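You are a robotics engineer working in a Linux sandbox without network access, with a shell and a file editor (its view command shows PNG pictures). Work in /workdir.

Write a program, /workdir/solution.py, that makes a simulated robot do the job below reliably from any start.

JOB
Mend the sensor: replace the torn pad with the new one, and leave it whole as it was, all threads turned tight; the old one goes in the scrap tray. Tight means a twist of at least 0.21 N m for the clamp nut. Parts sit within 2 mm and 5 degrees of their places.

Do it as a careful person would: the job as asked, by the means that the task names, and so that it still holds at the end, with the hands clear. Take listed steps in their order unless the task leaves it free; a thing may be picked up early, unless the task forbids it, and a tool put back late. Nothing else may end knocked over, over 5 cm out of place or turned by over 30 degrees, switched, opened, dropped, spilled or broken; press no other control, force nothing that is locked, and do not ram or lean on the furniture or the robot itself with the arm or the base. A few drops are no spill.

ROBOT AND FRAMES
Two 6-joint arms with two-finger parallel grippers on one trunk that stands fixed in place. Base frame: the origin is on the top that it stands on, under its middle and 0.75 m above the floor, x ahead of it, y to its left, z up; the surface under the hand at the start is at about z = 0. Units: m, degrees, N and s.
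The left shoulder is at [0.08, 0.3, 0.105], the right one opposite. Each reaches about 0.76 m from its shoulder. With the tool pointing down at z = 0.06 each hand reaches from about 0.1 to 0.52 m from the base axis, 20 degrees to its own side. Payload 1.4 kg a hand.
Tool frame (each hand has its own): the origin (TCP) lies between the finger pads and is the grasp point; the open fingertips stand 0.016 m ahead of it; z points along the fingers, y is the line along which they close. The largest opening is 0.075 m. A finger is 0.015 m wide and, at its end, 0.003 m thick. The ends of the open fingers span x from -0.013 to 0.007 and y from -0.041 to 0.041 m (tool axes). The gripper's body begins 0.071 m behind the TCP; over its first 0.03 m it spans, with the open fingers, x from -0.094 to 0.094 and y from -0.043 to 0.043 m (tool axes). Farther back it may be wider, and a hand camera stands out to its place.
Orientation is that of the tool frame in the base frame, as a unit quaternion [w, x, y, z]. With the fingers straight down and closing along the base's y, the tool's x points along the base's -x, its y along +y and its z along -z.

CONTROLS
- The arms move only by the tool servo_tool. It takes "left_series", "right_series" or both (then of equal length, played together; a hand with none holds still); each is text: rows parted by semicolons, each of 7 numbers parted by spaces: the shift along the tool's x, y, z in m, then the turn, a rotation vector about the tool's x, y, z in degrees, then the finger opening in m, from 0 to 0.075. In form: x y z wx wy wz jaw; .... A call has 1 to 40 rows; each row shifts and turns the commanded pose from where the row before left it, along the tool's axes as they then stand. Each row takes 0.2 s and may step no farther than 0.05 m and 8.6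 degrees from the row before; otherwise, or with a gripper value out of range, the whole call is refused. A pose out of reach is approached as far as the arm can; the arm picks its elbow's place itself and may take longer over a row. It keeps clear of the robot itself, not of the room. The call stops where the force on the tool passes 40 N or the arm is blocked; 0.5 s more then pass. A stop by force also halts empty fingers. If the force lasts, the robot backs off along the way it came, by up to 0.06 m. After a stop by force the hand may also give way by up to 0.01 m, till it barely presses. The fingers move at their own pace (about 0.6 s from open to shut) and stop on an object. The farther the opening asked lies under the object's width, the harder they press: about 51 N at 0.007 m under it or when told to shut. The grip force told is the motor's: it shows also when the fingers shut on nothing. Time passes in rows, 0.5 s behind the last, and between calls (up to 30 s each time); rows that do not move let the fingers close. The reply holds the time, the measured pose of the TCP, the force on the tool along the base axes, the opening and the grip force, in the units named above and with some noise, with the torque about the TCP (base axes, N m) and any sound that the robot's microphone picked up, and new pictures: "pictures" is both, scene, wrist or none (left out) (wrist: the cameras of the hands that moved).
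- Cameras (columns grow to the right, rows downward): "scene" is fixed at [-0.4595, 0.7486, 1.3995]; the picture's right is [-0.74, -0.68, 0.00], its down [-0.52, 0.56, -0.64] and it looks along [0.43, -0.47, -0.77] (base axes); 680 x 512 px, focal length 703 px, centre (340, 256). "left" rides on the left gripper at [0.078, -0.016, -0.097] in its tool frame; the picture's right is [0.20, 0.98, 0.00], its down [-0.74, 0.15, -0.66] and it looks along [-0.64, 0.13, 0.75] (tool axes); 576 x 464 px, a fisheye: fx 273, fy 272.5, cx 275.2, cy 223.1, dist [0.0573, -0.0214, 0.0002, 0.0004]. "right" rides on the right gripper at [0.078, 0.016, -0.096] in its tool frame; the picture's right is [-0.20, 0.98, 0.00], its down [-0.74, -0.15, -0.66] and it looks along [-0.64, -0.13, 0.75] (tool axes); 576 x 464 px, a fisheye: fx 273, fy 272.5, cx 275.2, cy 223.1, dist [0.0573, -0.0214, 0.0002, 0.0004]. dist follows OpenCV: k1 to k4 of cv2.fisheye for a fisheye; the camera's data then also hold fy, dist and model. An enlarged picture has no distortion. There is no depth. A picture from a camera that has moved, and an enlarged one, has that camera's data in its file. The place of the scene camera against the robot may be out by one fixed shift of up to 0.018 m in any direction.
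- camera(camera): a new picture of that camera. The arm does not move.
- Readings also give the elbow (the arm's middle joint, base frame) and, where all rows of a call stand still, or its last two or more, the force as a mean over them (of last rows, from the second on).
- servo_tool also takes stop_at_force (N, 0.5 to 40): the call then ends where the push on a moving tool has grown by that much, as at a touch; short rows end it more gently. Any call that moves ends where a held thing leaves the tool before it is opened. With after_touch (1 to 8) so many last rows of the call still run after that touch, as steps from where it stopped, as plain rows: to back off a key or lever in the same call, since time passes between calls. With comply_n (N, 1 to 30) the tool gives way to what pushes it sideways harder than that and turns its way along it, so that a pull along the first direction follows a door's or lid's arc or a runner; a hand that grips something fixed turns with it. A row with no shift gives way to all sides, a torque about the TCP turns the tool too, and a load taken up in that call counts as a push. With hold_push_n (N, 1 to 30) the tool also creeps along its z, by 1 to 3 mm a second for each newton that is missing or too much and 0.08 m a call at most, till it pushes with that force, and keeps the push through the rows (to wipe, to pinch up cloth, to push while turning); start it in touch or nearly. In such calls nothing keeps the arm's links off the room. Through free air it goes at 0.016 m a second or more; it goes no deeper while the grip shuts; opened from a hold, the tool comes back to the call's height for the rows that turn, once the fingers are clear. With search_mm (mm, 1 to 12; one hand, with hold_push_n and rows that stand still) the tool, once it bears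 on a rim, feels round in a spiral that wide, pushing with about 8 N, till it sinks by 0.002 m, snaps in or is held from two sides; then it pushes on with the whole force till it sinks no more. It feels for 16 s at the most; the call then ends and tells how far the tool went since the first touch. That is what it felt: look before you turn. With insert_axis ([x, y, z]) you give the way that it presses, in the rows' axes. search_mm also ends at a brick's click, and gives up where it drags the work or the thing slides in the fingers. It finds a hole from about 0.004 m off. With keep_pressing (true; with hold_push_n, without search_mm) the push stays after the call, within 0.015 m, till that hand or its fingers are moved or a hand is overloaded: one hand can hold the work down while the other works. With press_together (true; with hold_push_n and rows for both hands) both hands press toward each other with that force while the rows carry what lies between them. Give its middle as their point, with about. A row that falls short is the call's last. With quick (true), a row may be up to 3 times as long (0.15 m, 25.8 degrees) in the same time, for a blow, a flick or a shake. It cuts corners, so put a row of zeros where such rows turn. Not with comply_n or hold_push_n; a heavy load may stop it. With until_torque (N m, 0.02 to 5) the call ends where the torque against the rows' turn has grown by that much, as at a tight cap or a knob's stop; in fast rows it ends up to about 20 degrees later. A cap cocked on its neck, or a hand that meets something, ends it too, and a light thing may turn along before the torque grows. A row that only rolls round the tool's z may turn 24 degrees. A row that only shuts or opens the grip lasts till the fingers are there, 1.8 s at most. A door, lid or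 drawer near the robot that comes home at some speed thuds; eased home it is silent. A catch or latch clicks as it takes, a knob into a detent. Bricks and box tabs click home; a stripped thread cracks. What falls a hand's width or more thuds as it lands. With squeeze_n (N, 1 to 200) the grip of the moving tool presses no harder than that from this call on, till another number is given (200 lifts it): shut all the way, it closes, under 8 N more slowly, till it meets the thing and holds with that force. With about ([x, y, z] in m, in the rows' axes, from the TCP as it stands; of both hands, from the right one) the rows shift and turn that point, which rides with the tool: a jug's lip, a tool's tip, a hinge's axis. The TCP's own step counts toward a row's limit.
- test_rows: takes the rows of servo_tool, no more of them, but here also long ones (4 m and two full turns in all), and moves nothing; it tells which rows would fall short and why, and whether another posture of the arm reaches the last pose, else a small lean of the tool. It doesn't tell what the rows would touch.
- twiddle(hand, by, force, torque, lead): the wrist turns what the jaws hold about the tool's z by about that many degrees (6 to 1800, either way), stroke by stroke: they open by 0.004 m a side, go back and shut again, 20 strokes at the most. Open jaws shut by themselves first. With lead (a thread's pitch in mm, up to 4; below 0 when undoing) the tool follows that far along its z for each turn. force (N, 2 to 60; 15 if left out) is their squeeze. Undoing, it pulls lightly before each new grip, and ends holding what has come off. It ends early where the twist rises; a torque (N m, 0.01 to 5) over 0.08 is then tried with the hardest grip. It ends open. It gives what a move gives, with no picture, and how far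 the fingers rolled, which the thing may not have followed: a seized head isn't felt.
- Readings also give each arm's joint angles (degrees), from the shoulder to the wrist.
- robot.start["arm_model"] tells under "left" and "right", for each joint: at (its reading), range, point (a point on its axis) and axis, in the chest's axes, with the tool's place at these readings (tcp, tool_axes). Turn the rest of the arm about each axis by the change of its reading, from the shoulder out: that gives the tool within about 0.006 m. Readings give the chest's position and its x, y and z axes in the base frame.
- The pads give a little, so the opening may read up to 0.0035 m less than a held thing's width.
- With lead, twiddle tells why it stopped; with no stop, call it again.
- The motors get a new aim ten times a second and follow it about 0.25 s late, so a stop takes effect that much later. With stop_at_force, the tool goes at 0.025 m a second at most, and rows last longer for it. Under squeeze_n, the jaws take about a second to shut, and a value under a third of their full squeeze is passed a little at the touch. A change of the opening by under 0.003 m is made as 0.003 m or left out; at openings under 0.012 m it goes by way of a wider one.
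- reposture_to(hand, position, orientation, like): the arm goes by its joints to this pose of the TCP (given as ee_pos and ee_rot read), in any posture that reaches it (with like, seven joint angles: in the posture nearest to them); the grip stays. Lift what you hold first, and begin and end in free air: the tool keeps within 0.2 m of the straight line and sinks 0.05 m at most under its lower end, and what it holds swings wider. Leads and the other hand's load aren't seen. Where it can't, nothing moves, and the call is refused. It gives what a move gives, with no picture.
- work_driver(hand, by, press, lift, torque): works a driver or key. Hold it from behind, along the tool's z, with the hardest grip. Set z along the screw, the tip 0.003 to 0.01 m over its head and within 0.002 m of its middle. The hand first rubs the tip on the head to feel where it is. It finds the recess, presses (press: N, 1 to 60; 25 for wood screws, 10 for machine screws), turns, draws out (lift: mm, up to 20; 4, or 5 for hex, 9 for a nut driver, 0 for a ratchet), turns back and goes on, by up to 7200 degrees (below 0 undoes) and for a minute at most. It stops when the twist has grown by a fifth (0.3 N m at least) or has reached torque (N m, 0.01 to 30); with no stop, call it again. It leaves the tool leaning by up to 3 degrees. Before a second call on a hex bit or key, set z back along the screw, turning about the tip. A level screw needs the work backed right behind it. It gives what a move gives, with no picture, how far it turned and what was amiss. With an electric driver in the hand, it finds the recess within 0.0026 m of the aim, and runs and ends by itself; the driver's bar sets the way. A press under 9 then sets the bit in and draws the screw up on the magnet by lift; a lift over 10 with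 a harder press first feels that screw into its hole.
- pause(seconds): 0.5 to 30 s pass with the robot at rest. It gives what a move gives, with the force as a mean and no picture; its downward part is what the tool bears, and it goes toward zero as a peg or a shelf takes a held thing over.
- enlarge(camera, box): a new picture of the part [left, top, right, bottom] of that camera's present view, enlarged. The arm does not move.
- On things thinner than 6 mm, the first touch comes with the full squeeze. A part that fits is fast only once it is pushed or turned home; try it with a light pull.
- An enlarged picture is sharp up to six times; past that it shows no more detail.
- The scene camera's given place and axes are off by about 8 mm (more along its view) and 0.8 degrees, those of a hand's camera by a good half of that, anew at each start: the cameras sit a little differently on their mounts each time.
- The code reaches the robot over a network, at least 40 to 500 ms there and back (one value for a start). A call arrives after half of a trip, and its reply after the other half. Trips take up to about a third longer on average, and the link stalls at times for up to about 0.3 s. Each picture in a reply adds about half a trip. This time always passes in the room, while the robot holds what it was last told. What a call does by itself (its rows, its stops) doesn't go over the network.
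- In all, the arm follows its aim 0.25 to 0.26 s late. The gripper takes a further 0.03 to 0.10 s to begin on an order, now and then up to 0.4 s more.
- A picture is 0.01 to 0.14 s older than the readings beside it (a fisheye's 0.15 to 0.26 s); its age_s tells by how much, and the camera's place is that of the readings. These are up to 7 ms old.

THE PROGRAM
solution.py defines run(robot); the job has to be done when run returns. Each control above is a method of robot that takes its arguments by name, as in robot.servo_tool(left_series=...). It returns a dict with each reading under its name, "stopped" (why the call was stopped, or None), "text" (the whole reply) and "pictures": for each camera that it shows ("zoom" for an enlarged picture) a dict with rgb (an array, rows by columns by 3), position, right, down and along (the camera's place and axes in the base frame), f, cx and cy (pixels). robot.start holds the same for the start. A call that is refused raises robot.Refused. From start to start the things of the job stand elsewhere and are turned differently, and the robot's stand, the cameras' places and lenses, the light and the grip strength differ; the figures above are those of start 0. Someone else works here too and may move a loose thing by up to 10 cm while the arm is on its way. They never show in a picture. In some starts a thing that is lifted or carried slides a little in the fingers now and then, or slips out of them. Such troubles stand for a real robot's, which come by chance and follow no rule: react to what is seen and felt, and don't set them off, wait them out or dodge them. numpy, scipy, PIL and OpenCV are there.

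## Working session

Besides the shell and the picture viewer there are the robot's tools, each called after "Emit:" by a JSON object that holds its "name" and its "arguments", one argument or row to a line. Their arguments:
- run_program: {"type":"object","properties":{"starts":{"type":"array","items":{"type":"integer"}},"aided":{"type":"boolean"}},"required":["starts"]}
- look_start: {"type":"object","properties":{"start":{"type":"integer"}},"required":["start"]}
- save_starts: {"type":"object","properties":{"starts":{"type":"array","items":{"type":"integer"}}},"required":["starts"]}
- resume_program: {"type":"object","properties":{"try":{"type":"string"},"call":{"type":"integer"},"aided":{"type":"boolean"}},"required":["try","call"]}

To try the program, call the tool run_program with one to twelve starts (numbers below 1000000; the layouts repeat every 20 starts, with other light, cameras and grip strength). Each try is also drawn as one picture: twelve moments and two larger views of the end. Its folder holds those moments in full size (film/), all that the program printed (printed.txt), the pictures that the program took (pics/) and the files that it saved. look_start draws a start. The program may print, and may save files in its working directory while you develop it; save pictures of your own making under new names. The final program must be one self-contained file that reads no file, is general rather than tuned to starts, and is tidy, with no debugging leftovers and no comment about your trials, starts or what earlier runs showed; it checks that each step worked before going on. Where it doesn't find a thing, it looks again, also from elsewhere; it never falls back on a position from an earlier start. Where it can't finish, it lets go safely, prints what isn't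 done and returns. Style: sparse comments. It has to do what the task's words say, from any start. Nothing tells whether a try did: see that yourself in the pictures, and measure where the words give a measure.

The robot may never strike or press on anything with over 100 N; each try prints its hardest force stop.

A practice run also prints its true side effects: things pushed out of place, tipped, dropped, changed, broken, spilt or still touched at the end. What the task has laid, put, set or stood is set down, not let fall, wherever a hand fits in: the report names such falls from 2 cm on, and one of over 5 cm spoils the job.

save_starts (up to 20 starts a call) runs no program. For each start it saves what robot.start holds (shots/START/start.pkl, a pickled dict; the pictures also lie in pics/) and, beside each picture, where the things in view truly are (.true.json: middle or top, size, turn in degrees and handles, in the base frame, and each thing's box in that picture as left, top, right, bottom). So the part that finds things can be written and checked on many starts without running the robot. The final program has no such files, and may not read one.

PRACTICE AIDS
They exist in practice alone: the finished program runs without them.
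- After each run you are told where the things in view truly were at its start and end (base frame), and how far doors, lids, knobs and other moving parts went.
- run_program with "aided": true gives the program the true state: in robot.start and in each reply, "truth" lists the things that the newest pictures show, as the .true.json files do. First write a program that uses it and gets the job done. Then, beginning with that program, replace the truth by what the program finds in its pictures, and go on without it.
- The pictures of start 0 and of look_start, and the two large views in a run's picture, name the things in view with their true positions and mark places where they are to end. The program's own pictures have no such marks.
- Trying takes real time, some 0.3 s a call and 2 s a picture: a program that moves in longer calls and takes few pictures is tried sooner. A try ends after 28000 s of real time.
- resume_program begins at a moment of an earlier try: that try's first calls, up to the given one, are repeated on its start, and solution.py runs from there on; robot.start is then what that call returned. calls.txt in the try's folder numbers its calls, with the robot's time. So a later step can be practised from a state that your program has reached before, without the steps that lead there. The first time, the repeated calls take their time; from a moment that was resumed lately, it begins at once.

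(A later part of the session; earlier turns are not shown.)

```bash
cd /workdir; cat dev/ex.py dev/e8.py dev/e5.py dev/e7.py dev/lay.py dev/t_search.py; python3 dev/lay.py | head -60; ls runs; cat runs/012_start1/out.txt | head -80
```

```text
from dbg import *
def box(S,half=(.08,.055),z=(0.015,.06)): return apply(S,[(x*half[0],y*half[1],h) for x in(-1,1) for y in(-1,1) for h in z])
N=[0]
def save(*ms):
    N[0]+=1; cv2.imwrite('d%03d.jpg'%N[0],draw(*ms)[...,::-1])
def sight(H,S,model,first=False,pic=None):
    pic=pic or H.look(box(S)); T=inv(pic.pose)@S
    if first:
        ms=[Match(pic,frame_model(BODY_TOP,False),T@pose((dx*MM,dy*MM,0)),spread(20,20,2,2),(24,12,6)) for dx in(-15,0,15) for dy in(-15,0,15)]
        m=max((Match(pic,model,m.T,spread(20,20,5,5),(16,8,4,2)) for m in ms),key=lambda m:m.quality)
    else: m=Match(pic,model,T,spread(5,5,1,1))
    print('sight q %.2f'%m.quality,m.count,'innov',show(inv(lifted(S,.056))@lifted(m.pose,.056))); save(m)
    if m.quality>.5: H.learn(m,S)
    return m
def setup(robot,h):
    t=truth(robot.start,'touch sensor')[0]; S=pose([*t['centre'][:2],0],yaw=t['yaw'])
    H=Hand(robot,h); H.move(downward([.3,H.base[1]*.8,.13],0))
    m=H.find_fingers(H.look(apply(H.pose,np.array([[.01,-.05,.016],[.01,.05,.016],[-.02,0,-.02]])))); H.mount=inv(m.T); print('fingers',m.quality)
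    return H,S
def st(H,p,r,tag):
    T=H.pose; print(tag,'t%.1f'%r['clock'],'xyz',((T[:3,3]-[p[0],p[1],0])*1000).round(1),'tilt %.1f'%tilt_of(T),'w %.1f'%(H.width*1000),'g',r[H.name+'_grip_force'],'F',H.force,'M',H.torque,r['stopped'] or '')
def tt(r,*names): return [(t['name'],t['centre'],t['yaw'],t['tilt']) for t in r.get('truth',[]) if t['name'] in names]
def tpose(t): return pose([*t['centre'][:2],t['centre'][2]-t['size'][2]/2],yaw=t['yaw'])
def snap(H,pts,name):
    pic=H.look(pts); cv2.imwrite(name+'.png',pic.rgb[...,::-1].astype(np.uint8)); print('snap',name,H.robot.n); return pic
from ex import *
def arc(p,z,a0,a1,step=12):
    n=int(abs(a1-a0)/step)+1
    return [downward([*p[:2],z],a0+(a1-a0)*k) for k in np.arange(1,n+1)/n]
def unscrew(H,S,side,M):
    p=apply(S,[side*STUD_X*MM,0,0]); az=H.azimuth(pose(p)); z=.0625+TIP; H.jaw=.046
    ok=[a for a in range(-115,116,5) if H.margin(downward([*p[:2],.095],az+a))>5]; lo,hi=az+ok[0],az+ok[-1]; print(ok)
    for a in (hi,az,lo): H.move(downward([*p[:2],z+.025],a)); sight(H,S,M)
    G=downward([*p[:2],z],lo); H.move(G,step=.005); H.settle(G); total=0
    while total<3000:
        r=H.grip(.025); r=H.follow(arc(p,z,lo,hi),quick=True); total+=hi-lo; z+=(hi-lo)/360*MM; st(H,p,r,'turn %d'%total)
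        if total>1900:
            z0=H.pose[2,3]; c=H.command; r=H.nudge([0,0,.006,0,0,0]); st(H,p,r,'  pull')
            if H.pose[2,3]-z0>.004: break
            H.send([c])
        H.grip(.046); r=H.follow(arc(p,z,hi,lo),quick=True); st(H,p,r,'  back')
    H.move(downward([*p[:2],.11],hi),step=.005); return z-.0615
def park(H,T,jaw):
    H.move(pose([*T[:2,3],.11],T[:3,:3]),lifted(T,.02)); H.move(lifted(T,.004),step=.005)
    for k in range(10):
        z=H.pose[2,3]; r=H.nudge([0,0,-.0015,0,0,0]); st(H,T[:3,3],r,'park')
        if H.aim[2,3]-H.pose[2,3]<-.0025: break
    H.grip(jaw); r=H.move(lifted(H.pose,.02),step=.005); r=H.move(lifted(T,.09),pictures='wrist'); print(tt(r,'clamp nut','clamp frame','torn pad'))
def run(robot):
    H,S=setup(robot,'left'); pad=tpose(truth(robot.start,'pad')[0])
    H.move(downward([*S[:2,3],.13],H.azimuth(S))); sight(H,S,sensor_model(),True)
    for a,dz in((0,.1),(80,.06),(-80,.04)):
        H.move(downward(pad[:3,3]+[0,0,dz+.016],H.azimuth(pad)+a)); snap(H,box(pad,(.03,.03),(0,.02)),'pad%d'%a)
    H.move(lifted(H.pose,.05))
    h=unscrew(H,S,-1,sensor_model()); park(H,downward([.2,.2,h],0),.046); snap(H,box(pose([.2,.2,0]),(.03,.03),(0,.02)),'nut')
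    h=unscrew(H,S,1,sensor_model(nuts=(1,))); park(H,downward([.2,.26,h],0),.046)
    H.jaw=.07; a=yaw_of(S); M=sensor_model(nuts=())
    G=downward([*S[:2,3],.0485+TIP],a); H.move(lifted(G,.035)); sight(H,S,M); snap(H,box(S,(.06,.03),(.05,.06)),'nonuts'); H.move(G,step=.004); H.settle(G); sight(H,S,M); print('before frame',robot.n)
    r=H.grip(.05); st(H,S[:3,3],r,'frame'); r=H.move(lifted(G,.02),step=.003); st(H,S[:3,3],r,'up'); snap(H,box(S),'frameup')
    r=H.move(lifted(G,.045),step=.01); snap(H,box(S),'frameup2')
    park(H,downward([.26,.37,.001+TIP],0),.07); snap(H,box(pose([.26,.37,0]),(.07,.04),(0,.01)),'frame')
    for b in(80,0,-80):
        H.move(downward([*S[:2,3],.11],H.azimuth(S)+b)); snap(H,box(S),'bare%d'%b); snap(H,box(S,(.03,.025),(.04,.06)),'oldpad%d'%b)
    H.jaw=.046; G=downward([*S[:2,3],.0525+TIP],a); H.move(lifted(G,.02)); H.move(G,step=.004); H.settle(G); print('before pad',robot.n)
    r=H.grip(0.0,rows=2,squeeze_n=10); st(H,S[:3,3],r,'pad'); snap(H,box(S,(.03,.025),(.04,.06)),'padheld'); r=H.move(lifted(G,.02),step=.003); st(H,S[:3,3],r,'up'); snap(H,box(S),'padup')
    H.move(lifted(G,.045)); park(H,downward([.2,.12,.0095+TIP],0),.046)
    for b in(80,0,-80):
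        H.move(downward([*S[:2,3],.11],H.azimuth(S)+b)); snap(H,box(S),'empty%d'%b); snap(H,box(S,(.05,.025),(.04,.06)),'pocket%d'%b)
    return H,S
from ex import *
def nuts(r): return [(t['centre'],t['yaw'],t['tilt']) for t in r.get('truth',[]) if t['name']=='clamp nut']
def arc(H,p,z0,z1,a0,a1,step=15):
    n=int(abs(a1-a0)/step)+1
    return [H.command_for(downward([*p[:2],z0+(z1-z0)*k],a0+(a1-a0)*k)) for k in np.arange(1,n+1)/n]
def st(H,p,r,tag):
    T=H.pose; print(tag,'t%.1f'%r['clock'],'xyz',((T[:3,3]-[p[0],p[1],0])*1000).round(1),'tilt %.1f'%tilt_of(T),'w %.1f'%(H.width*1000),'g',r['left_grip_force'],'F',H.force,'M',r['left_torque'],r['stopped'] or '', r.get('sound',''))
def run(robot):
    H,S=setup(robot,'left'); M=sensor_model()
    p=apply(S,[-STUD_X*MM,0,0]); az=azim(H,p)
    H.move(downward([*S[:2,3],.13],az)); sight(H,S,M,True)
    H.jaw=.040
    z=.0615+TIP
    for a in (85,0,-85):
        H.move(downward([*p[:2],z+.02],az+a)); sight(H,S,M)
    G=downward([*p[:2],z],az-85); H.move(G); sight(H,S,M); print(H.settle(G),sx(H.miss(G)),robot.n)
    for k in range(24):
        r=H.grip(.025); st(H,p,r,'%d close'%k)
        r=H.send(arc(H,p,z,z+.0005,az-85,az+85),quick=True); z+=.0005; st(H,p,r,'  turn')
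        z0=H.pose[2,3]; c=H.command
        r=H.send([lifted(c,.003),lifted(c,.006),lifted(c,.006),lifted(c,.006)]); st(H,p,r,'  pull')
        rise=H.pose[2,3]-z0
        if rise>.004: print('FREE',robot.n); break
        r=H.send([c,c],pictures='wrist'); print('   ',nuts(r))
        r=H.grip(.040)
        r=H.send(arc(H,p,z,z,az+85,az-85,24),quick=True); st(H,p,r,'  back')
    r=H.move(lifted(H.pose,.02),pictures='wrist'); st(H,p,r,'up'); print(nuts(r)); sight(H,S,sensor_model(nuts=(1,)))
    return H,S
from ex import *
import e6
from e5 import nuts,arc,st
def sens(r): return [(t['centre'],t['yaw']) for t in r.get('truth',[]) if t['name']=='touch sensor']
def run(robot):
    H,S=e6.run(robot); print('#####')
    p=apply(S,[-STUD_X*MM,0,0]); az=azim(H,p); M=sensor_model()
    H.grip(.046); z=.0785
    H.move(downward([*p[:2],z+.02],az+40)); sight(H,S,M)
    def free(tag,step,**kw):
        for k in range(3):
            for a in(40,-85+40):
                b=-85+40 if a==40 else 40
                r=H.send(arc(H,p,z+.02,z+.02,az+a,az+b,step),**(kw if a==40 else {'quick':step>8.5})); print(tag,k,b,'t%.1f'%r['clock'],sx(np.r_[H.read[:3,3]-H.command[:3,3],untwist(H.read@inv(H.command))[3:]]),r['stopped'] or '')
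    free('plain8',8); free('quick12',12,quick=True); free('quick22',22,quick=True); free('torque8',8,until_torque=.2); print(r'' ); free('torque12',12,quick=True,until_torque=.2)
    H.command=H.read
    G=downward([*p[:2],z],az+40); H.move(G); sight(H,S,M); H.settle(G); print(robot.n)
    r=H.grip(0.0,pictures='wrist'); st(H,p,r,'shut'); print(nuts(r),sens(r))
    for k in range(24):
        r=H.nudge(np.r_[0,0,0,0,0,-(3 if k<14 else 6)*DEG],pictures='wrist'); st(H,p,r,'%d head %.1f cmd %.1f'%(k,heading(H.read),heading(H.command))); print('     ',nuts(r)[0],sens(r),[ (k,v) for k,v in r.items() if 'sound' in k or 'hear' in k])
    print(brief(r))
import sys,json,glob,pickle; sys.path[:0]=['/workdir/dev','/workdir']
from dbg import *
def things(k):
    T={}
    for f in glob.glob('/workdir/shots/%d/pics/*.true.json'%k):
        seen={}
        for t in json.load(open(f))['things']: seen.setdefault(t['name'],[]).append(t)
        for n,v in seen.items():
            if len(v)>len(T.get(n,[])): T[n]=v
    return T
def P(t): return pose([*t['centre'][:2],0],yaw=t['yaw'])
def start(k): return pickle.load(open('/workdir/shots/%d/start.pkl'%k,'rb'))
if __name__=='__main__':
    for k in range(20):
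        T=things(k); g=lambda n:(T[n][0]['centre'][:2],T[n][0]['yaw']) if n in T else None
        S=P(T['touch sensor'][0]); pad=T.get('pad',[None])[0]
        print(k,'S',g('touch sensor'),'pad',pad and (pad['centre'],pad['yaw'],pad['tilt']),'d %.3f'%PLATE.distance(apply(inv(S),pad['centre'])[:2]) if pad else '','board',g('kitting board'),'tray',g('scrap tray'),'leaf',g('leaflet'))
    print(start(0)['arm_model']['left']['range'])
import sys,time; sys.path[:0]=['/workdir/dev','/workdir']
from dbg import *; import harness
L=harness.load('/workdir/runs/012_start1'); H=Hand(Fake(L[0][2]),'left'); ims=[]
fr=Frame(); nuts=[Nut(-1),Nut(1)]; S=Sensor(fr,nuts)
for n,(k,kw,r) in enumerate(L):
    if 'left' in r.get('pictures',{}) and n:
        H.note(r); pic=H.prepare(r['pictures']['left']); print(n,[(t['name'],t['centre'][:2]) for t in r['truth'] if t['name'][:5] in('clamp','touch')])
        im=pic.rgb.astype(np.uint8).copy(); fr.seated=n<150
        for th,c in((nuts[0],(255,0,0)),(fr,(0,255,0)),(S,(255,255,0))):
            t=time.time(); C=th.candidates(pic); print('  ',th.name,'%.2f s'%(time.time()-t),[(T[:3,3]*1000).round().tolist() for T in C])
            for i,T in enumerate(C):
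                for u in pic.project(apply(inv(pic.pose)@T,th.shape.corners()[len(th.shape.corners())//2:])): cv2.circle(im,tuple(u.round().astype(int).tolist()),1,c if i==0 else tuple(v//2 for v in c),-1)
        p=Plan(pic,0); b=p.rgb.clip(0,255).astype(np.uint8); b[~p.bare()]//=3; ims+=[im,b[::-1,::-1]]
sheet(ims,cols=4,cell=480)
0 S ([0.192, 0.065], -124.0) pad ([0.277, 0.241, 0.013], 3.0, 8) d 0.114 board ([0.279, 0.354], -121.0) tray ([0.271, -0.248], -104.0) leaf ([0.502, -0.047], -88.0)
1 S ([0.265, 0.044], -73.0) pad ([0.337, 0.244, 0.017], 40.0, 0) d 0.117 board ([0.373, 0.248], -90.0) tray ([0.369, -0.233], -106.0) leaf ([0.565, 0.089], -91.0)
2 S ([0.31, -0.006], -131.0) pad ([0.294, 0.416, 0.016], -173.0, 20) d 0.328 board ([0.328, 0.343], -88.0) tray ([0.317, -0.221], -73.0) leaf ([0.525, 0.1], -90.0)
3 S ([0.319, 0.085], -88.0) pad ([0.311, 0.324, 0.017], -92.0, 0) d 0.159 board ([0.356, 0.302], -78.0) tray ([0.326, -0.178], -121.0) leaf ([0.558, 0.095], -90.0)
4 S ([0.214, 0.164], -100.0) pad ([0.311, 0.461, 0.009], -9.0, 0) d 0.229 board ([0.385, 0.35], -107.0) tray ([0.322, -0.265], -83.0) leaf ([0.539, -0.023], -95.0)
5 S ([0.277, 0.047], -54.0) pad ([0.241, 0.278, 0.017], 43.0, 0) d 0.139 board ([0.267, 0.303], -104.0) tray ([0.296, -0.301], -106.0) leaf ([0.509, -0.011], -88.0)
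6 S ([0.319, -0.09], -130.0) pad ([0.415, 0.252, 0.017], -113.0, 0) d 0.261 board ([0.384, 0.197], -79.0) tray ([0.319, -0.322], -66.0) leaf ([0.547, -0.122], -85.0)
7 S ([0.311, 0.038], -128.0) pad ([0.301, 0.362, 0.014], 77.0, 10) d 0.229 board ([0.293, 0.27], -108.0) tray ([0.311, -0.312], -99.0) leaf ([0.525, -0.05], -90.0)
8 S ([0.304, -0.062], -71.0) pad ([0.4, 0.158, 0.016], -72.0, 15) d 0.146 board ([0.331, 0.225], -84.0) tray ([0.351, -0.289], -92.0) leaf ([0.546, -0.112], -95.0)
9 S ([0.215, -0.018], -131.0) pad ([0.273, 0.138, 0.009], 25.0, 0) d 0.076 board ([0.295, 0.286], -111.0) tray ([0.258, -0.347], -95.0) leaf ([0.504, -0.055], -93.0)
10 S ([0.279, 0.006], -32.0) pad ([0.278, 0.362, 0.017], -130.0, 0) d 0.270 board ([0.294, 0.311], -124.0) tray ([0.346, -0.21], -106.0) leaf ([0.519, 0.127], -91.0)
11 S ([0.357, 0.054], -82.0) pad ([0.405, 0.238, 0.009], 77.0, 0) d 0.098 board ([0.298, 0.381], -73.0) tray ([0.323, -0.255], -128.0) leaf ([0.563, 0.001], -93.0)
12 S ([0.164, -0.037], -60.0) pad ([0.272, 0.297, 0.017], 62.0, 15) d 0.259 board ([0.263, 0.225], -99.0) tray ([0.315, -0.282], -94.0) leaf ([0.509, -0.014], -92.0)
13 S ([0.378, -0.008], -102.0) pad ([0.299, 0.254, 0.017], -100.0, 0) d 0.178 board ([0.306, 0.2], -108.0) tray ([0.406, -0.413], -102.0) leaf ([0.575, -0.1], -90.0)
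14 S ([0.319, -0.003], -28.0) pad ([0.407, 0.337, 0.017], -95.0, 0) d 0.287 board ([0.363, 0.348], -80.0) tray ([0.364, -0.256], -57.0) leaf ([0.561, 0.067], -90.0)
15 S ([0.235, 0.011], -65.0) pad ([0.287, 0.405, 0.016], -14.0, 14) d 0.301 board ([0.254, 0.312], -68.0) tray ([0.325, -0.217], -103.0) leaf ([0.494, 0.122], -92.0)
16 S ([0.332, -0.086], -73.0) pad ([0.293, 0.226, 0.017], 126.0, 0) d 0.230 board ([0.333, 0.195], -108.0) tray ([0.374, -0.302], -71.0) leaf ([0.533, 0.011], -90.0)
17 S ([0.263, 0.025], -45.0) pad ([0.261, 0.273, 0.017], 37.0, 0) d 0.154 board ([0.266, 0.331], -106.0) tray ([0.356, -0.33], -72.0) leaf ([0.492, 0.023], -93.0)
18 S ([0.287, 0.086], -146.0) pad ([0.378, 0.377, 0.009], -23.0, 0) d 0.209 board ([0.377, 0.273], -90.0) tray ([0.319, -0.299], -98.0) leaf ([0.507, -0.102], -90.0)
19 S ([0.237, 0.004], -124.0) pad ([0.309, 0.238, 0.017], 47.0, 0) d 0.155 board ([0.292, 0.283], -93.0) tray ([0.448, -0.297], -89.0) leaf ([0.551, 0.014], -89.0)
[[-148.0, 173.0], [-88.0, 118.0], [0.0, 0.0], [2.0, 175.0], [-88.0, 88.0], [2.0, 178.0], [-118.0, 118.0]]
002_start1
003_start1
004_start1
004_start19
005_start16
006_start4
007_start1
008_start1
009_start1
010_start1
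011_start1
012_start1
fingers 0.9882352941176471
sight q 0.96 419 innov [-10.15   6.82   2.64  -0.61   2.41  -1.95]
snap pad0 6
snap pad80 8
snap pad-80 10
[-115, -110, -105, -100, -95, -90, -85, -80, -75, -70, -65, -60, -55, -50, -45, -40, -35, -30, -25, -20, -15, -10, -5, 0, 5, 10, 15, 20, 25, 30, 35, 40, 45, 50, 55, 60, 65, 70, 75, 80, 85, 90, 95, 100, 105, 110, 115]
sight q 0.93 428 innov [ 3.   -0.91 -0.81 -0.3   0.11  1.05]
sight q 0.92 316 innov [-1.5  -0.81 -0.59  0.23 -0.11 -1.34]
sight q 0.98 363 innov [ 3.05  2.68  2.25  0.25 -0.71 -0.17]
turn 230 t44.1 xyz [-2.7 -1.9 78.5] tilt 1.2 w 27.2 g 27.0 F [ 0.7 -2.5  1.1] M [-0.09 -0.26 -0.03] 
  back t49.9 xyz [-1.4  1.8 78.2] tilt 0.4 w 46.1 g 0.1 F [ 0.9 -2.6 -0.1] M [ 0.    0.06 -0.01] 
turn 460 t55.7 xyz [-2.5 -0.2 77.9] tilt 0.6 w 26.7 g 17.7 F [ 1.8 -2.7  0.5] M [-0.14 -0.24 -0.06] 
  back t61.3 xyz [-2.1  1.7 78.6] tilt 0.5 w 45.8 g 0.2 F [ 1.2 -3.5  0.8] M [0.01 0.05 0.05] 
turn 690 t67.1 xyz [-2.2  0.5 78.8] tilt 0.4 w 27.0 g 21.8 F [ 1.5 -2.2  0.5] M [-0.08 -0.26 -0.05] 
  back t72.9 xyz [-3.1  3.1 79.7] tilt 0.6 w 46.1 g 0.0 F [ 1.6 -3.8  0.8] M [0.   0.07 0.02] 
turn 920 t78.6 xyz [-2.   0.7 79.2] tilt 0.5 w 26.9 g 21.0 F [-0.8 -0.4  0.1] M [-0.12 -0.17 -0.08] 
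  back t84.2 xyz [-3.1  3.2 79.7] tilt 0.5 w 45.9 g 0.0 F [ 1.4 -2.5  0.2] M [-0.02  0.05  0.03] 
turn 1150 t90.2 xyz [-2.1  0.6 79.9] tilt 0.4 w 26.6 g 20.8 F [ 2.  -3.6  0.6] M [-0.03 -0.23 -0.05] 
  back t96.2 xyz [-1.6  2.2 81.5] tilt 0.3 w 45.6 g 0.0 F [ 2.1 -2.8  0.7] M [0.01 0.05 0.04] 
turn 1380 t101.8 xyz [-2.9 -0.5 80.9] tilt 0.5 w 27.2 g 22.0 F [ 2.4 -2.  -0.4] M [-0.14 -0.21 -0.02] 
  back t107.4 xyz [-4.   3.9 80.6] tilt 0.7 w 46.1 g 0.1 F [ 0.8 -3.6  1.4] M [0.04 0.07 0.04] 
turn 1610 t113.2 xyz [-1.9  1.5 80.3] tilt 0.1 w 26.6 g 21.0 F [ 1.2 -1.3  0.9] M [-0.09 -0.23 -0.06] 
  back t118.9 xyz [-4.3  4.4 82. ] tilt 0.4 w 45.6 g 0.1 F [ 2.6 -2.4  0.4] M [ 0.01 -0.01  0.  ] 
turn 1840 t124.5 xyz [-2.1  0.9 81.6] tilt 0.5 w 27.0 g 21.8 F [ 1.5 -2.9  0. ] M [-0.04 -0.2  -0.04] 
  back t130.2 xyz [-3.7  1.8 83.2] tilt 0.4 w 46.1 g 0.1 F [ 2.2 -3.3  1.1] M [0.   0.06 0.05] 
turn 2070 t136.2 xyz [-2.1  1.3 82. ] tilt 0.2 w 26.9 g 21.2 F [ 3.2 -3.3  0.9] M [ 0.02 -0.1  -0.09] 
  pull t137.6 xyz [-1.8  2.1 83.6] tilt 0.3 w 26.9 g 20.8 F [ -2.3  -0.9 -15. ] M [-0.02  0.05 -0.04] 
  back t144.0 xyz [-3.3  4.2 83.6] tilt 0.3 w 45.8 g 0.1 F [ 1.8 -4.4  0.6] M [0.01 0.   0.02] 
turn 2300 t149.7 xyz [-2.   1.3 83.5] tilt 0.2 w 26.6 g 21.3 F [ 2.6 -3.   0.4] M [ 0.02 -0.04 -0.03] 
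  pull t151.1 xyz [-3.   1.4 87.7] tilt 0.3 w 26.6 g 20.9 F [ 0.2  0.7 -2.8] M [-0.06 -0.01 -0.04] 
park t158.5 xyz [ 0.1  0.1 26.3] tilt 0.2 w 26.6 g 21.3 F [-0.3  0.5  1.1] M [0.04 0.02 0.03] 
park t159.5 xyz [ 0.6  0.7 24.9] tilt 0.2 w 26.6 g 20.5 F [-0.8 -0.5  0.3] M [ 0.04  0.03 -0.01] 
park t160.5 xyz [ 1.6  0.  23.6] tilt 0.2 w 26.6 g 21.0 F [0.1 0.5 1.9] M [0.03 0.02 0.02] 
park t161.5 xyz [ 1.1  0.2 22.2] tilt 0.2 w 26.6 g 21.1 F [ 0.6 -1.9  0.9] M [0.   0.03 0.  ] 
park t162.5 xyz [ 0.5  0.5 21.5] tilt 0.2 w 26.6 g 21.4 F [ 2.2 -1.8  7.2] M [ 0.04 -0.1   0.01] 
park t163.5 xyz [ 0.3  0.5 21.2] tilt 0.3 w 26.6 g 21.5 F [ 2.6 -0.8 12.7] M [ 0.03 -0.11  0.03] 
[('clamp frame', [0.266, 0.044, 0.052], -73.0, 0), ('clamp nut', [0.204, 0.199, 0.008], -17.0, 0), ('clamp nut', [0.279, 0.0, 0.063], -73.0, 0), ('torn pad', [0.266, 0.044, 0.052], -73.0, 0)]
snap nut 78
[-115, -110, -105, -100, -95, -90, -85, -80, -75, -70, -65, -60, -55, -50, -45, -40, -35, -30, -25, -20, -15, -10, -5, 0, 5, 10, 15, 20, 25, 30, 35, 40, 45, 50, 55, 60, 65, 70, 75, 80, 85, 90, 95, 100, 105, 110, 115]
sight q 0.87 309 innov [-0.79 -3.68 -1.84 -0.76  0.2   0.7 ]
sight q 0.94 376 innov [-0.94  2.21  1.69  0.33 -0.41 -1.31]
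sight q 0.98 302 innov [ 2.81  3.47  0.54  0.18 -0.82 -0.2 ]
turn 230 t193.3 xyz [-1.3 -1.5 77.9] tilt 0.7 w 27.0 g 22.0 F [-0.1 -0.5  0.2] M [-0.12 -0.2  -0.04] 
  back t198.9 xyz [-1.9  2.2 77. ] tilt 0.8 w 46.1 g 0.0 F [ 2.6 -4.9  1. ] M [0.05 0.   0.01] 
turn 460 t204.7 xyz [-0.6  0.1 77.1] tilt 0.3 w 27.0 g 21.3 F [ 2.7 -3.2 -0.3] M [-0.13 -0.16 -0.04] 
  back t210.7 xyz [-1.   2.1 78.9] tilt 0.5 w 45.9 g 0.0 F [ 2.7 -3.9  0.7] M [0.03 0.05 0.  ] 
turn 690 t216.6 xyz [-0.5 -0.8 77.9] tilt 0.6 w 26.7 g 17.3 F [-2.1  0.1 -0.4] M [-0.03 -0.19 -0.07] 
  back t222.3 xyz [-2.1  2.3 79. ] tilt 0.8 w 45.8 g 0.1 F [ 2.7 -4.3  0.4] M [0.   0.07 0.  ] 
turn 920 t228.1 xyz [-0.8  0.  78.5] tilt 0.3 w 27.2 g 26.3 F [ 3.1 -4.   0.2] M [-0.07 -0.18 -0.06] 
  back t234.2 xyz [-2.1  3.4 78.7] tilt 0.5 w 46.1 g 0.1 F [ 2.  -5.1  0.3] M [ 0.04  0.04 -0.02] 
turn 1150 t240.0 xyz [-1.3 -0.8 78.6] tilt 0.1 w 26.7 g 20.7 F [ 3.3 -3.8 -0.5] M [-0.23 -0.1  -0.05] 
  back t246.0 xyz [-2.4  3.3 79.7] tilt 0.5 w 45.6 g 0.1 F [ 2.9 -5.1 -0.4] M [0.03 0.04 0.03] 
turn 1380 t251.7 xyz [-1.1 -0.7 79.8] tilt 0.3 w 26.9 g 21.8 F [ 2.9 -4.1  0.4] M [-0.05 -0.12 -0.06] 
  back t257.7 xyz [-3.   3.5 79.7] tilt 0.6 w 45.9 g 0.0 F [ 2.4 -4.4  0.6] M [0.   0.07 0.03] 
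turn 1610 t263.5 xyz [-0.4  0.3 80.1] tilt 0.1 w 27.0 g 25.9 F [ 4.  -4.  -0.4] M [-0.04 -0.22 -0.05] 
  back t269.5 xyz [-1.7  4.5 82.4] tilt 0.6 w 46.1 g 0.1 F [ 2.1 -4.4  0.6] M [0.03 0.   0.03] 
turn 1840 t275.3 xyz [-1.5 -0.9 81.6] tilt 0.5 w 26.7 g 18.2 F [ 2.9 -2.9  0.9] M [-0.07 -0.2  -0.03] 
  back t281.5 xyz [-2.2  3.1 82.1] tilt 0.6 w 45.6 g 0.1 F [ 3.2 -4.1  0.8] M [ 0.01 -0.01  0.01] 
turn 2070 t287.2 xyz [-1.  -0.5 81.9] tilt 0.5 w 27.2 g 22.2 F [ 2.7 -4.   0.2] M [-0.05 -0.14 -0.03] 
  pull t288.6 xyz [-0.7 -0.5 83.3] tilt 0.1 w 27.2 g 21.6 F [ -3.8   3.1 -12.5] M [-0.07  0.08 -0.05] 
  back t295.1 xyz [-2.4  3.8 82.6] tilt 0.6 w 46.1 g 0.1 F [ 2.2 -4.7  1. ] M [ 0.05  0.   -0.01] 
turn 2300 t300.9 xyz [-1.4 -1.  82.7] tilt 0.3 w 26.7 g 22.0 F [ 2.8 -4.1  0.4] M [ 0.03 -0.05 -0.01] 
  pull t302.3 xyz [-1.7  0.3 87.5] tilt 0.4 w 26.7 g 21.8 F [ 0.8 -0.5 -3.1] M [-0.05  0.01 -0.04] 
park t309.7 xyz [ 0.1  1.1 25.9] tilt 0.2 w 26.7 g 21.6 F [-1.1 -0.6  0.6] M [0.02 0.03 0.01] 
park t310.7 xyz [-0.2  1.1 24.8] tilt 0.2 w 26.7 g 21.3 F [ 0.9 -0.6 -0.2] M [0.02 0.01 0.06] 
park t311.8 xyz [ 0.9  0.6 23.7] tilt 0.2 w 26.7 g 21.4 F [-1.1 -0.5  1.2] M [0.03 0.02 0.02] 
park t312.8 xyz [ 0.2  0.4 22.7] tilt 0.3 w 26.7 g 21.2 F [ 0.9 -0.2  5.9] M [-0.01  0.03  0.01] 
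park t313.8 xyz [ 0.2  0.7 22.3] tilt 0.3 w 26.7 g 21.5 F [ 2.8 -0.1 12.1] M [-0.02 -0.01  0.03] 
park t314.8 xyz [ 0.1  1.  21.5] tilt 0.3 w 26.7 g 21.6 F [ 2.1 -0.2 15.4] M [-0.01 -0.07  0.08] 
[('clamp frame', [0.266, 0.044, 0.052], -73.0, 0), ('clamp nut', [0.204, 0.199, 0.008], -17.0, 0), ('clamp nut', [0.202, 0.258, 0.008], -9.0, 0), ('torn pad', [0.266, 0.044, 0.052], -73.0, 0)]
sight q 0.94 289 innov [-1.6  -2.62 -1.61 -0.09  1.38 -0.02]
snap nonuts 147
sight q 0.89 253 innov [-0.04 -0.2   0.13  0.11  0.32  0.32]
before frame 155
frame t333.4 xyz [-0.1  1.  63.7] tilt 0.2 w 53.5 g 35.0 F [-1.9  1.7 -0.2] M [0.03 0.02 0.03] 
up t335.6 xyz [ 1.  -0.1 81.3] tilt 0.3 w 53.5 g 35.0 F [ 0.6 -0.8 -3.3] M [ 0.02 -0.02  0.01] 
snap frameup 158
snap frameup2 160
park t343.6 xyz [ 0.6  1.3 20.3] tilt 0.2 w 53.5 g 35.2 F [ 0.  -0.8  0.5] M [0.06 0.07 0.01] 
park t344.6 xyz [ 0.5  1.5 18.7] tilt 0.2 w 53.5 g 34.7 F [ 0.4 -0.2  1. ] M [0.03 0.06 0.03] 
```

View /workdir/start0/pics/000_scene.png

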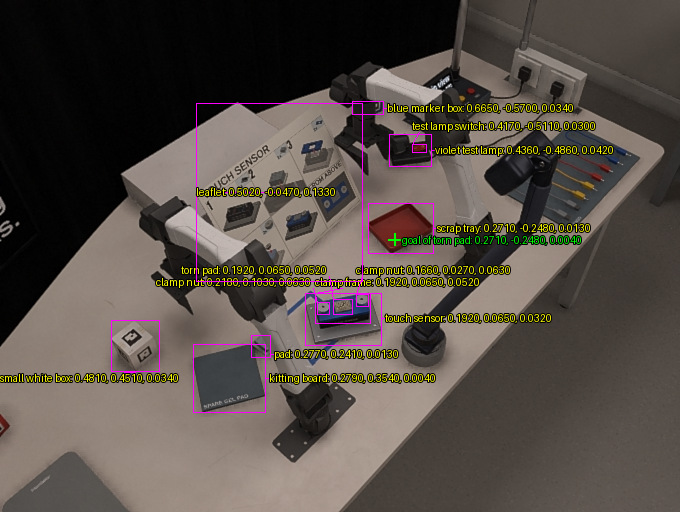

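```bash
cd /workdir; ls runs/012_start1; cd runs/012_start1; ls files 2>/dev/null | head -60; cat /workdir/dev/mont.py; tail -32 out.txt
```

```text
bare-80.png
bare0.png
bare80.png
calls.txt
d001.jpg
d002.jpg
d003.jpg
d004.jpg
d005.jpg
d006.jpg
d007.jpg
d008.jpg
d009.jpg
empty-80.png
empty0.png
empty80.png
film
film.png
frame.png
frameup.png
frameup2.png
log.pkl
nonuts.png
nut.png
oldpad-80.png
oldpad0.png
oldpad80.png
out.txt
pad-80.png
pad0.png
pad80.png
padheld.png
padup.png
pics
pocket-80.png
pocket0.png
pocket80.png
printed.txt
solution.py
import sys
from PIL import Image, ImageDraw
# usage: mont.py out cols cell files...
out,cols,cell=sys.argv[1],int(sys.argv[2]),int(sys.argv[3]); f=sys.argv[4:]
ims=[Image.open(x).convert('RGB') for x in f]
ims=[i.resize((cell,int(i.height*cell/i.width)),Image.LANCZOS) for i in ims]
H=max(i.height for i in ims)
im=Image.new('RGB',(cell*cols,H*((len(f)+cols-1)//cols)))
for k,i in enumerate(ims):
    ImageDraw.Draw(i).text((3,3),'/'.join(f[k].split('/')[-3:])[-40:],fill=(255,255,0))
    im.paste(i,(cell*(k%cols),H*(k//cols)))
im.save(out)
snap frameup 158
snap frameup2 160
park t343.6 xyz [ 0.6  1.3 20.3] tilt 0.2 w 53.5 g 35.2 F [ 0.  -0.8  0.5] M [0.06 0.07 0.01] 
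park t344.6 xyz [ 0.5  1.5 18.7] tilt 0.2 w 53.5 g 34.7 F [ 0.4 -0.2  1. ] M [0.03 0.06 0.03] 
park t345.6 xyz [ 0.8  1.  17.5] tilt 0.2 w 53.5 g 35.1 F [ 0.1 -0.7  0.3] M [0.05 0.03 0.01] 
park t346.6 xyz [ 0.4  1.6 16.2] tilt 0.3 w 53.5 g 34.9 F [ 1.1 -1.1  0.7] M [0.02 0.08 0.01] 
park t347.6 xyz [ 0.6  1.2 15. ] tilt 0.3 w 53.5 g 35.4 F [ 0.4 -0.1  0.9] M [0.09 0.06 0.02] 
park t348.6 xyz [-0.5  1.6 14. ] tilt 0.2 w 53.5 g 34.8 F [ 0.7 -0.6  6.2] M [ 0.11  0.19 -0.01] 
park t349.6 xyz [-0.6  1.6 13.9] tilt 0.2 w 53.5 g 34.9 F [ 1.  -0.6  9.3] M [ 0.22  0.14 -0.06] 
[('clamp frame', [0.264, 0.367, 0.004], 0.0, 0), ('clamp nut', [0.204, 0.199, 0.008], -17.0, 0), ('clamp nut', [0.202, 0.258, 0.008], -9.0, 0), ('torn pad', [0.266, 0.044, 0.052], -73.0, 0)]
snap frame 173
snap bare80 175
snap oldpad80 176
snap bare0 178
snap oldpad0 179
snap bare-80 181
snap oldpad-80 182
before pad 190
pad t376.7 xyz [ 0.7 -0.5 69.2] tilt 0.2 w 28.8 g 11.5 F [-0.9  2.1 -1. ] M [-0.06 -0.06 -0.01] 
snap padheld 192
up t379.0 xyz [ 0.8 -1.  84.3] tilt 0.1 w 28.8 g 11.6 F [ 1.3 -1.8 -1.6] M [-0.01 -0.04 -0.03] 
snap padup 194
park t386.6 xyz [-2.   2.4 34.7] tilt 0.7 w 29.7 g 13.6 F [ 2.   1.6 21.1] M [-0.25 -0.26  0.02] 
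park t388.1 xyz [-2.7  3.  34. ] tilt 0.8 w 30.0 g 12.2 F [ 3.   1.3 23.4] M [-0.35 -0.37  0.06] 
[('clamp frame', [0.264, 0.367, 0.004], 0.0, 0), ('clamp nut', [0.204, 0.199, 0.008], -17.0, 0), ('clamp nut', [0.202, 0.258, 0.008], -9.0, 0), ('torn pad', [0.198, 0.123, 0.019], 1.0, 23)]
snap empty80 204
snap pocket80 205
snap empty0 207
snap pocket0 208
snap empty-80 210
snap pocket-80 211
real 411 s
```

```bash
cd /workdir/runs/012_start1; python3 /workdir/dev/mont.py /workdir/dev/z.png 4 400 d002.jpg nut.png nonuts.png frameup.png frameup2.png frame.png bare0.png oldpad0.png padheld.png padup.png empty0.png pocket80.png
```

```text
(no output)
```

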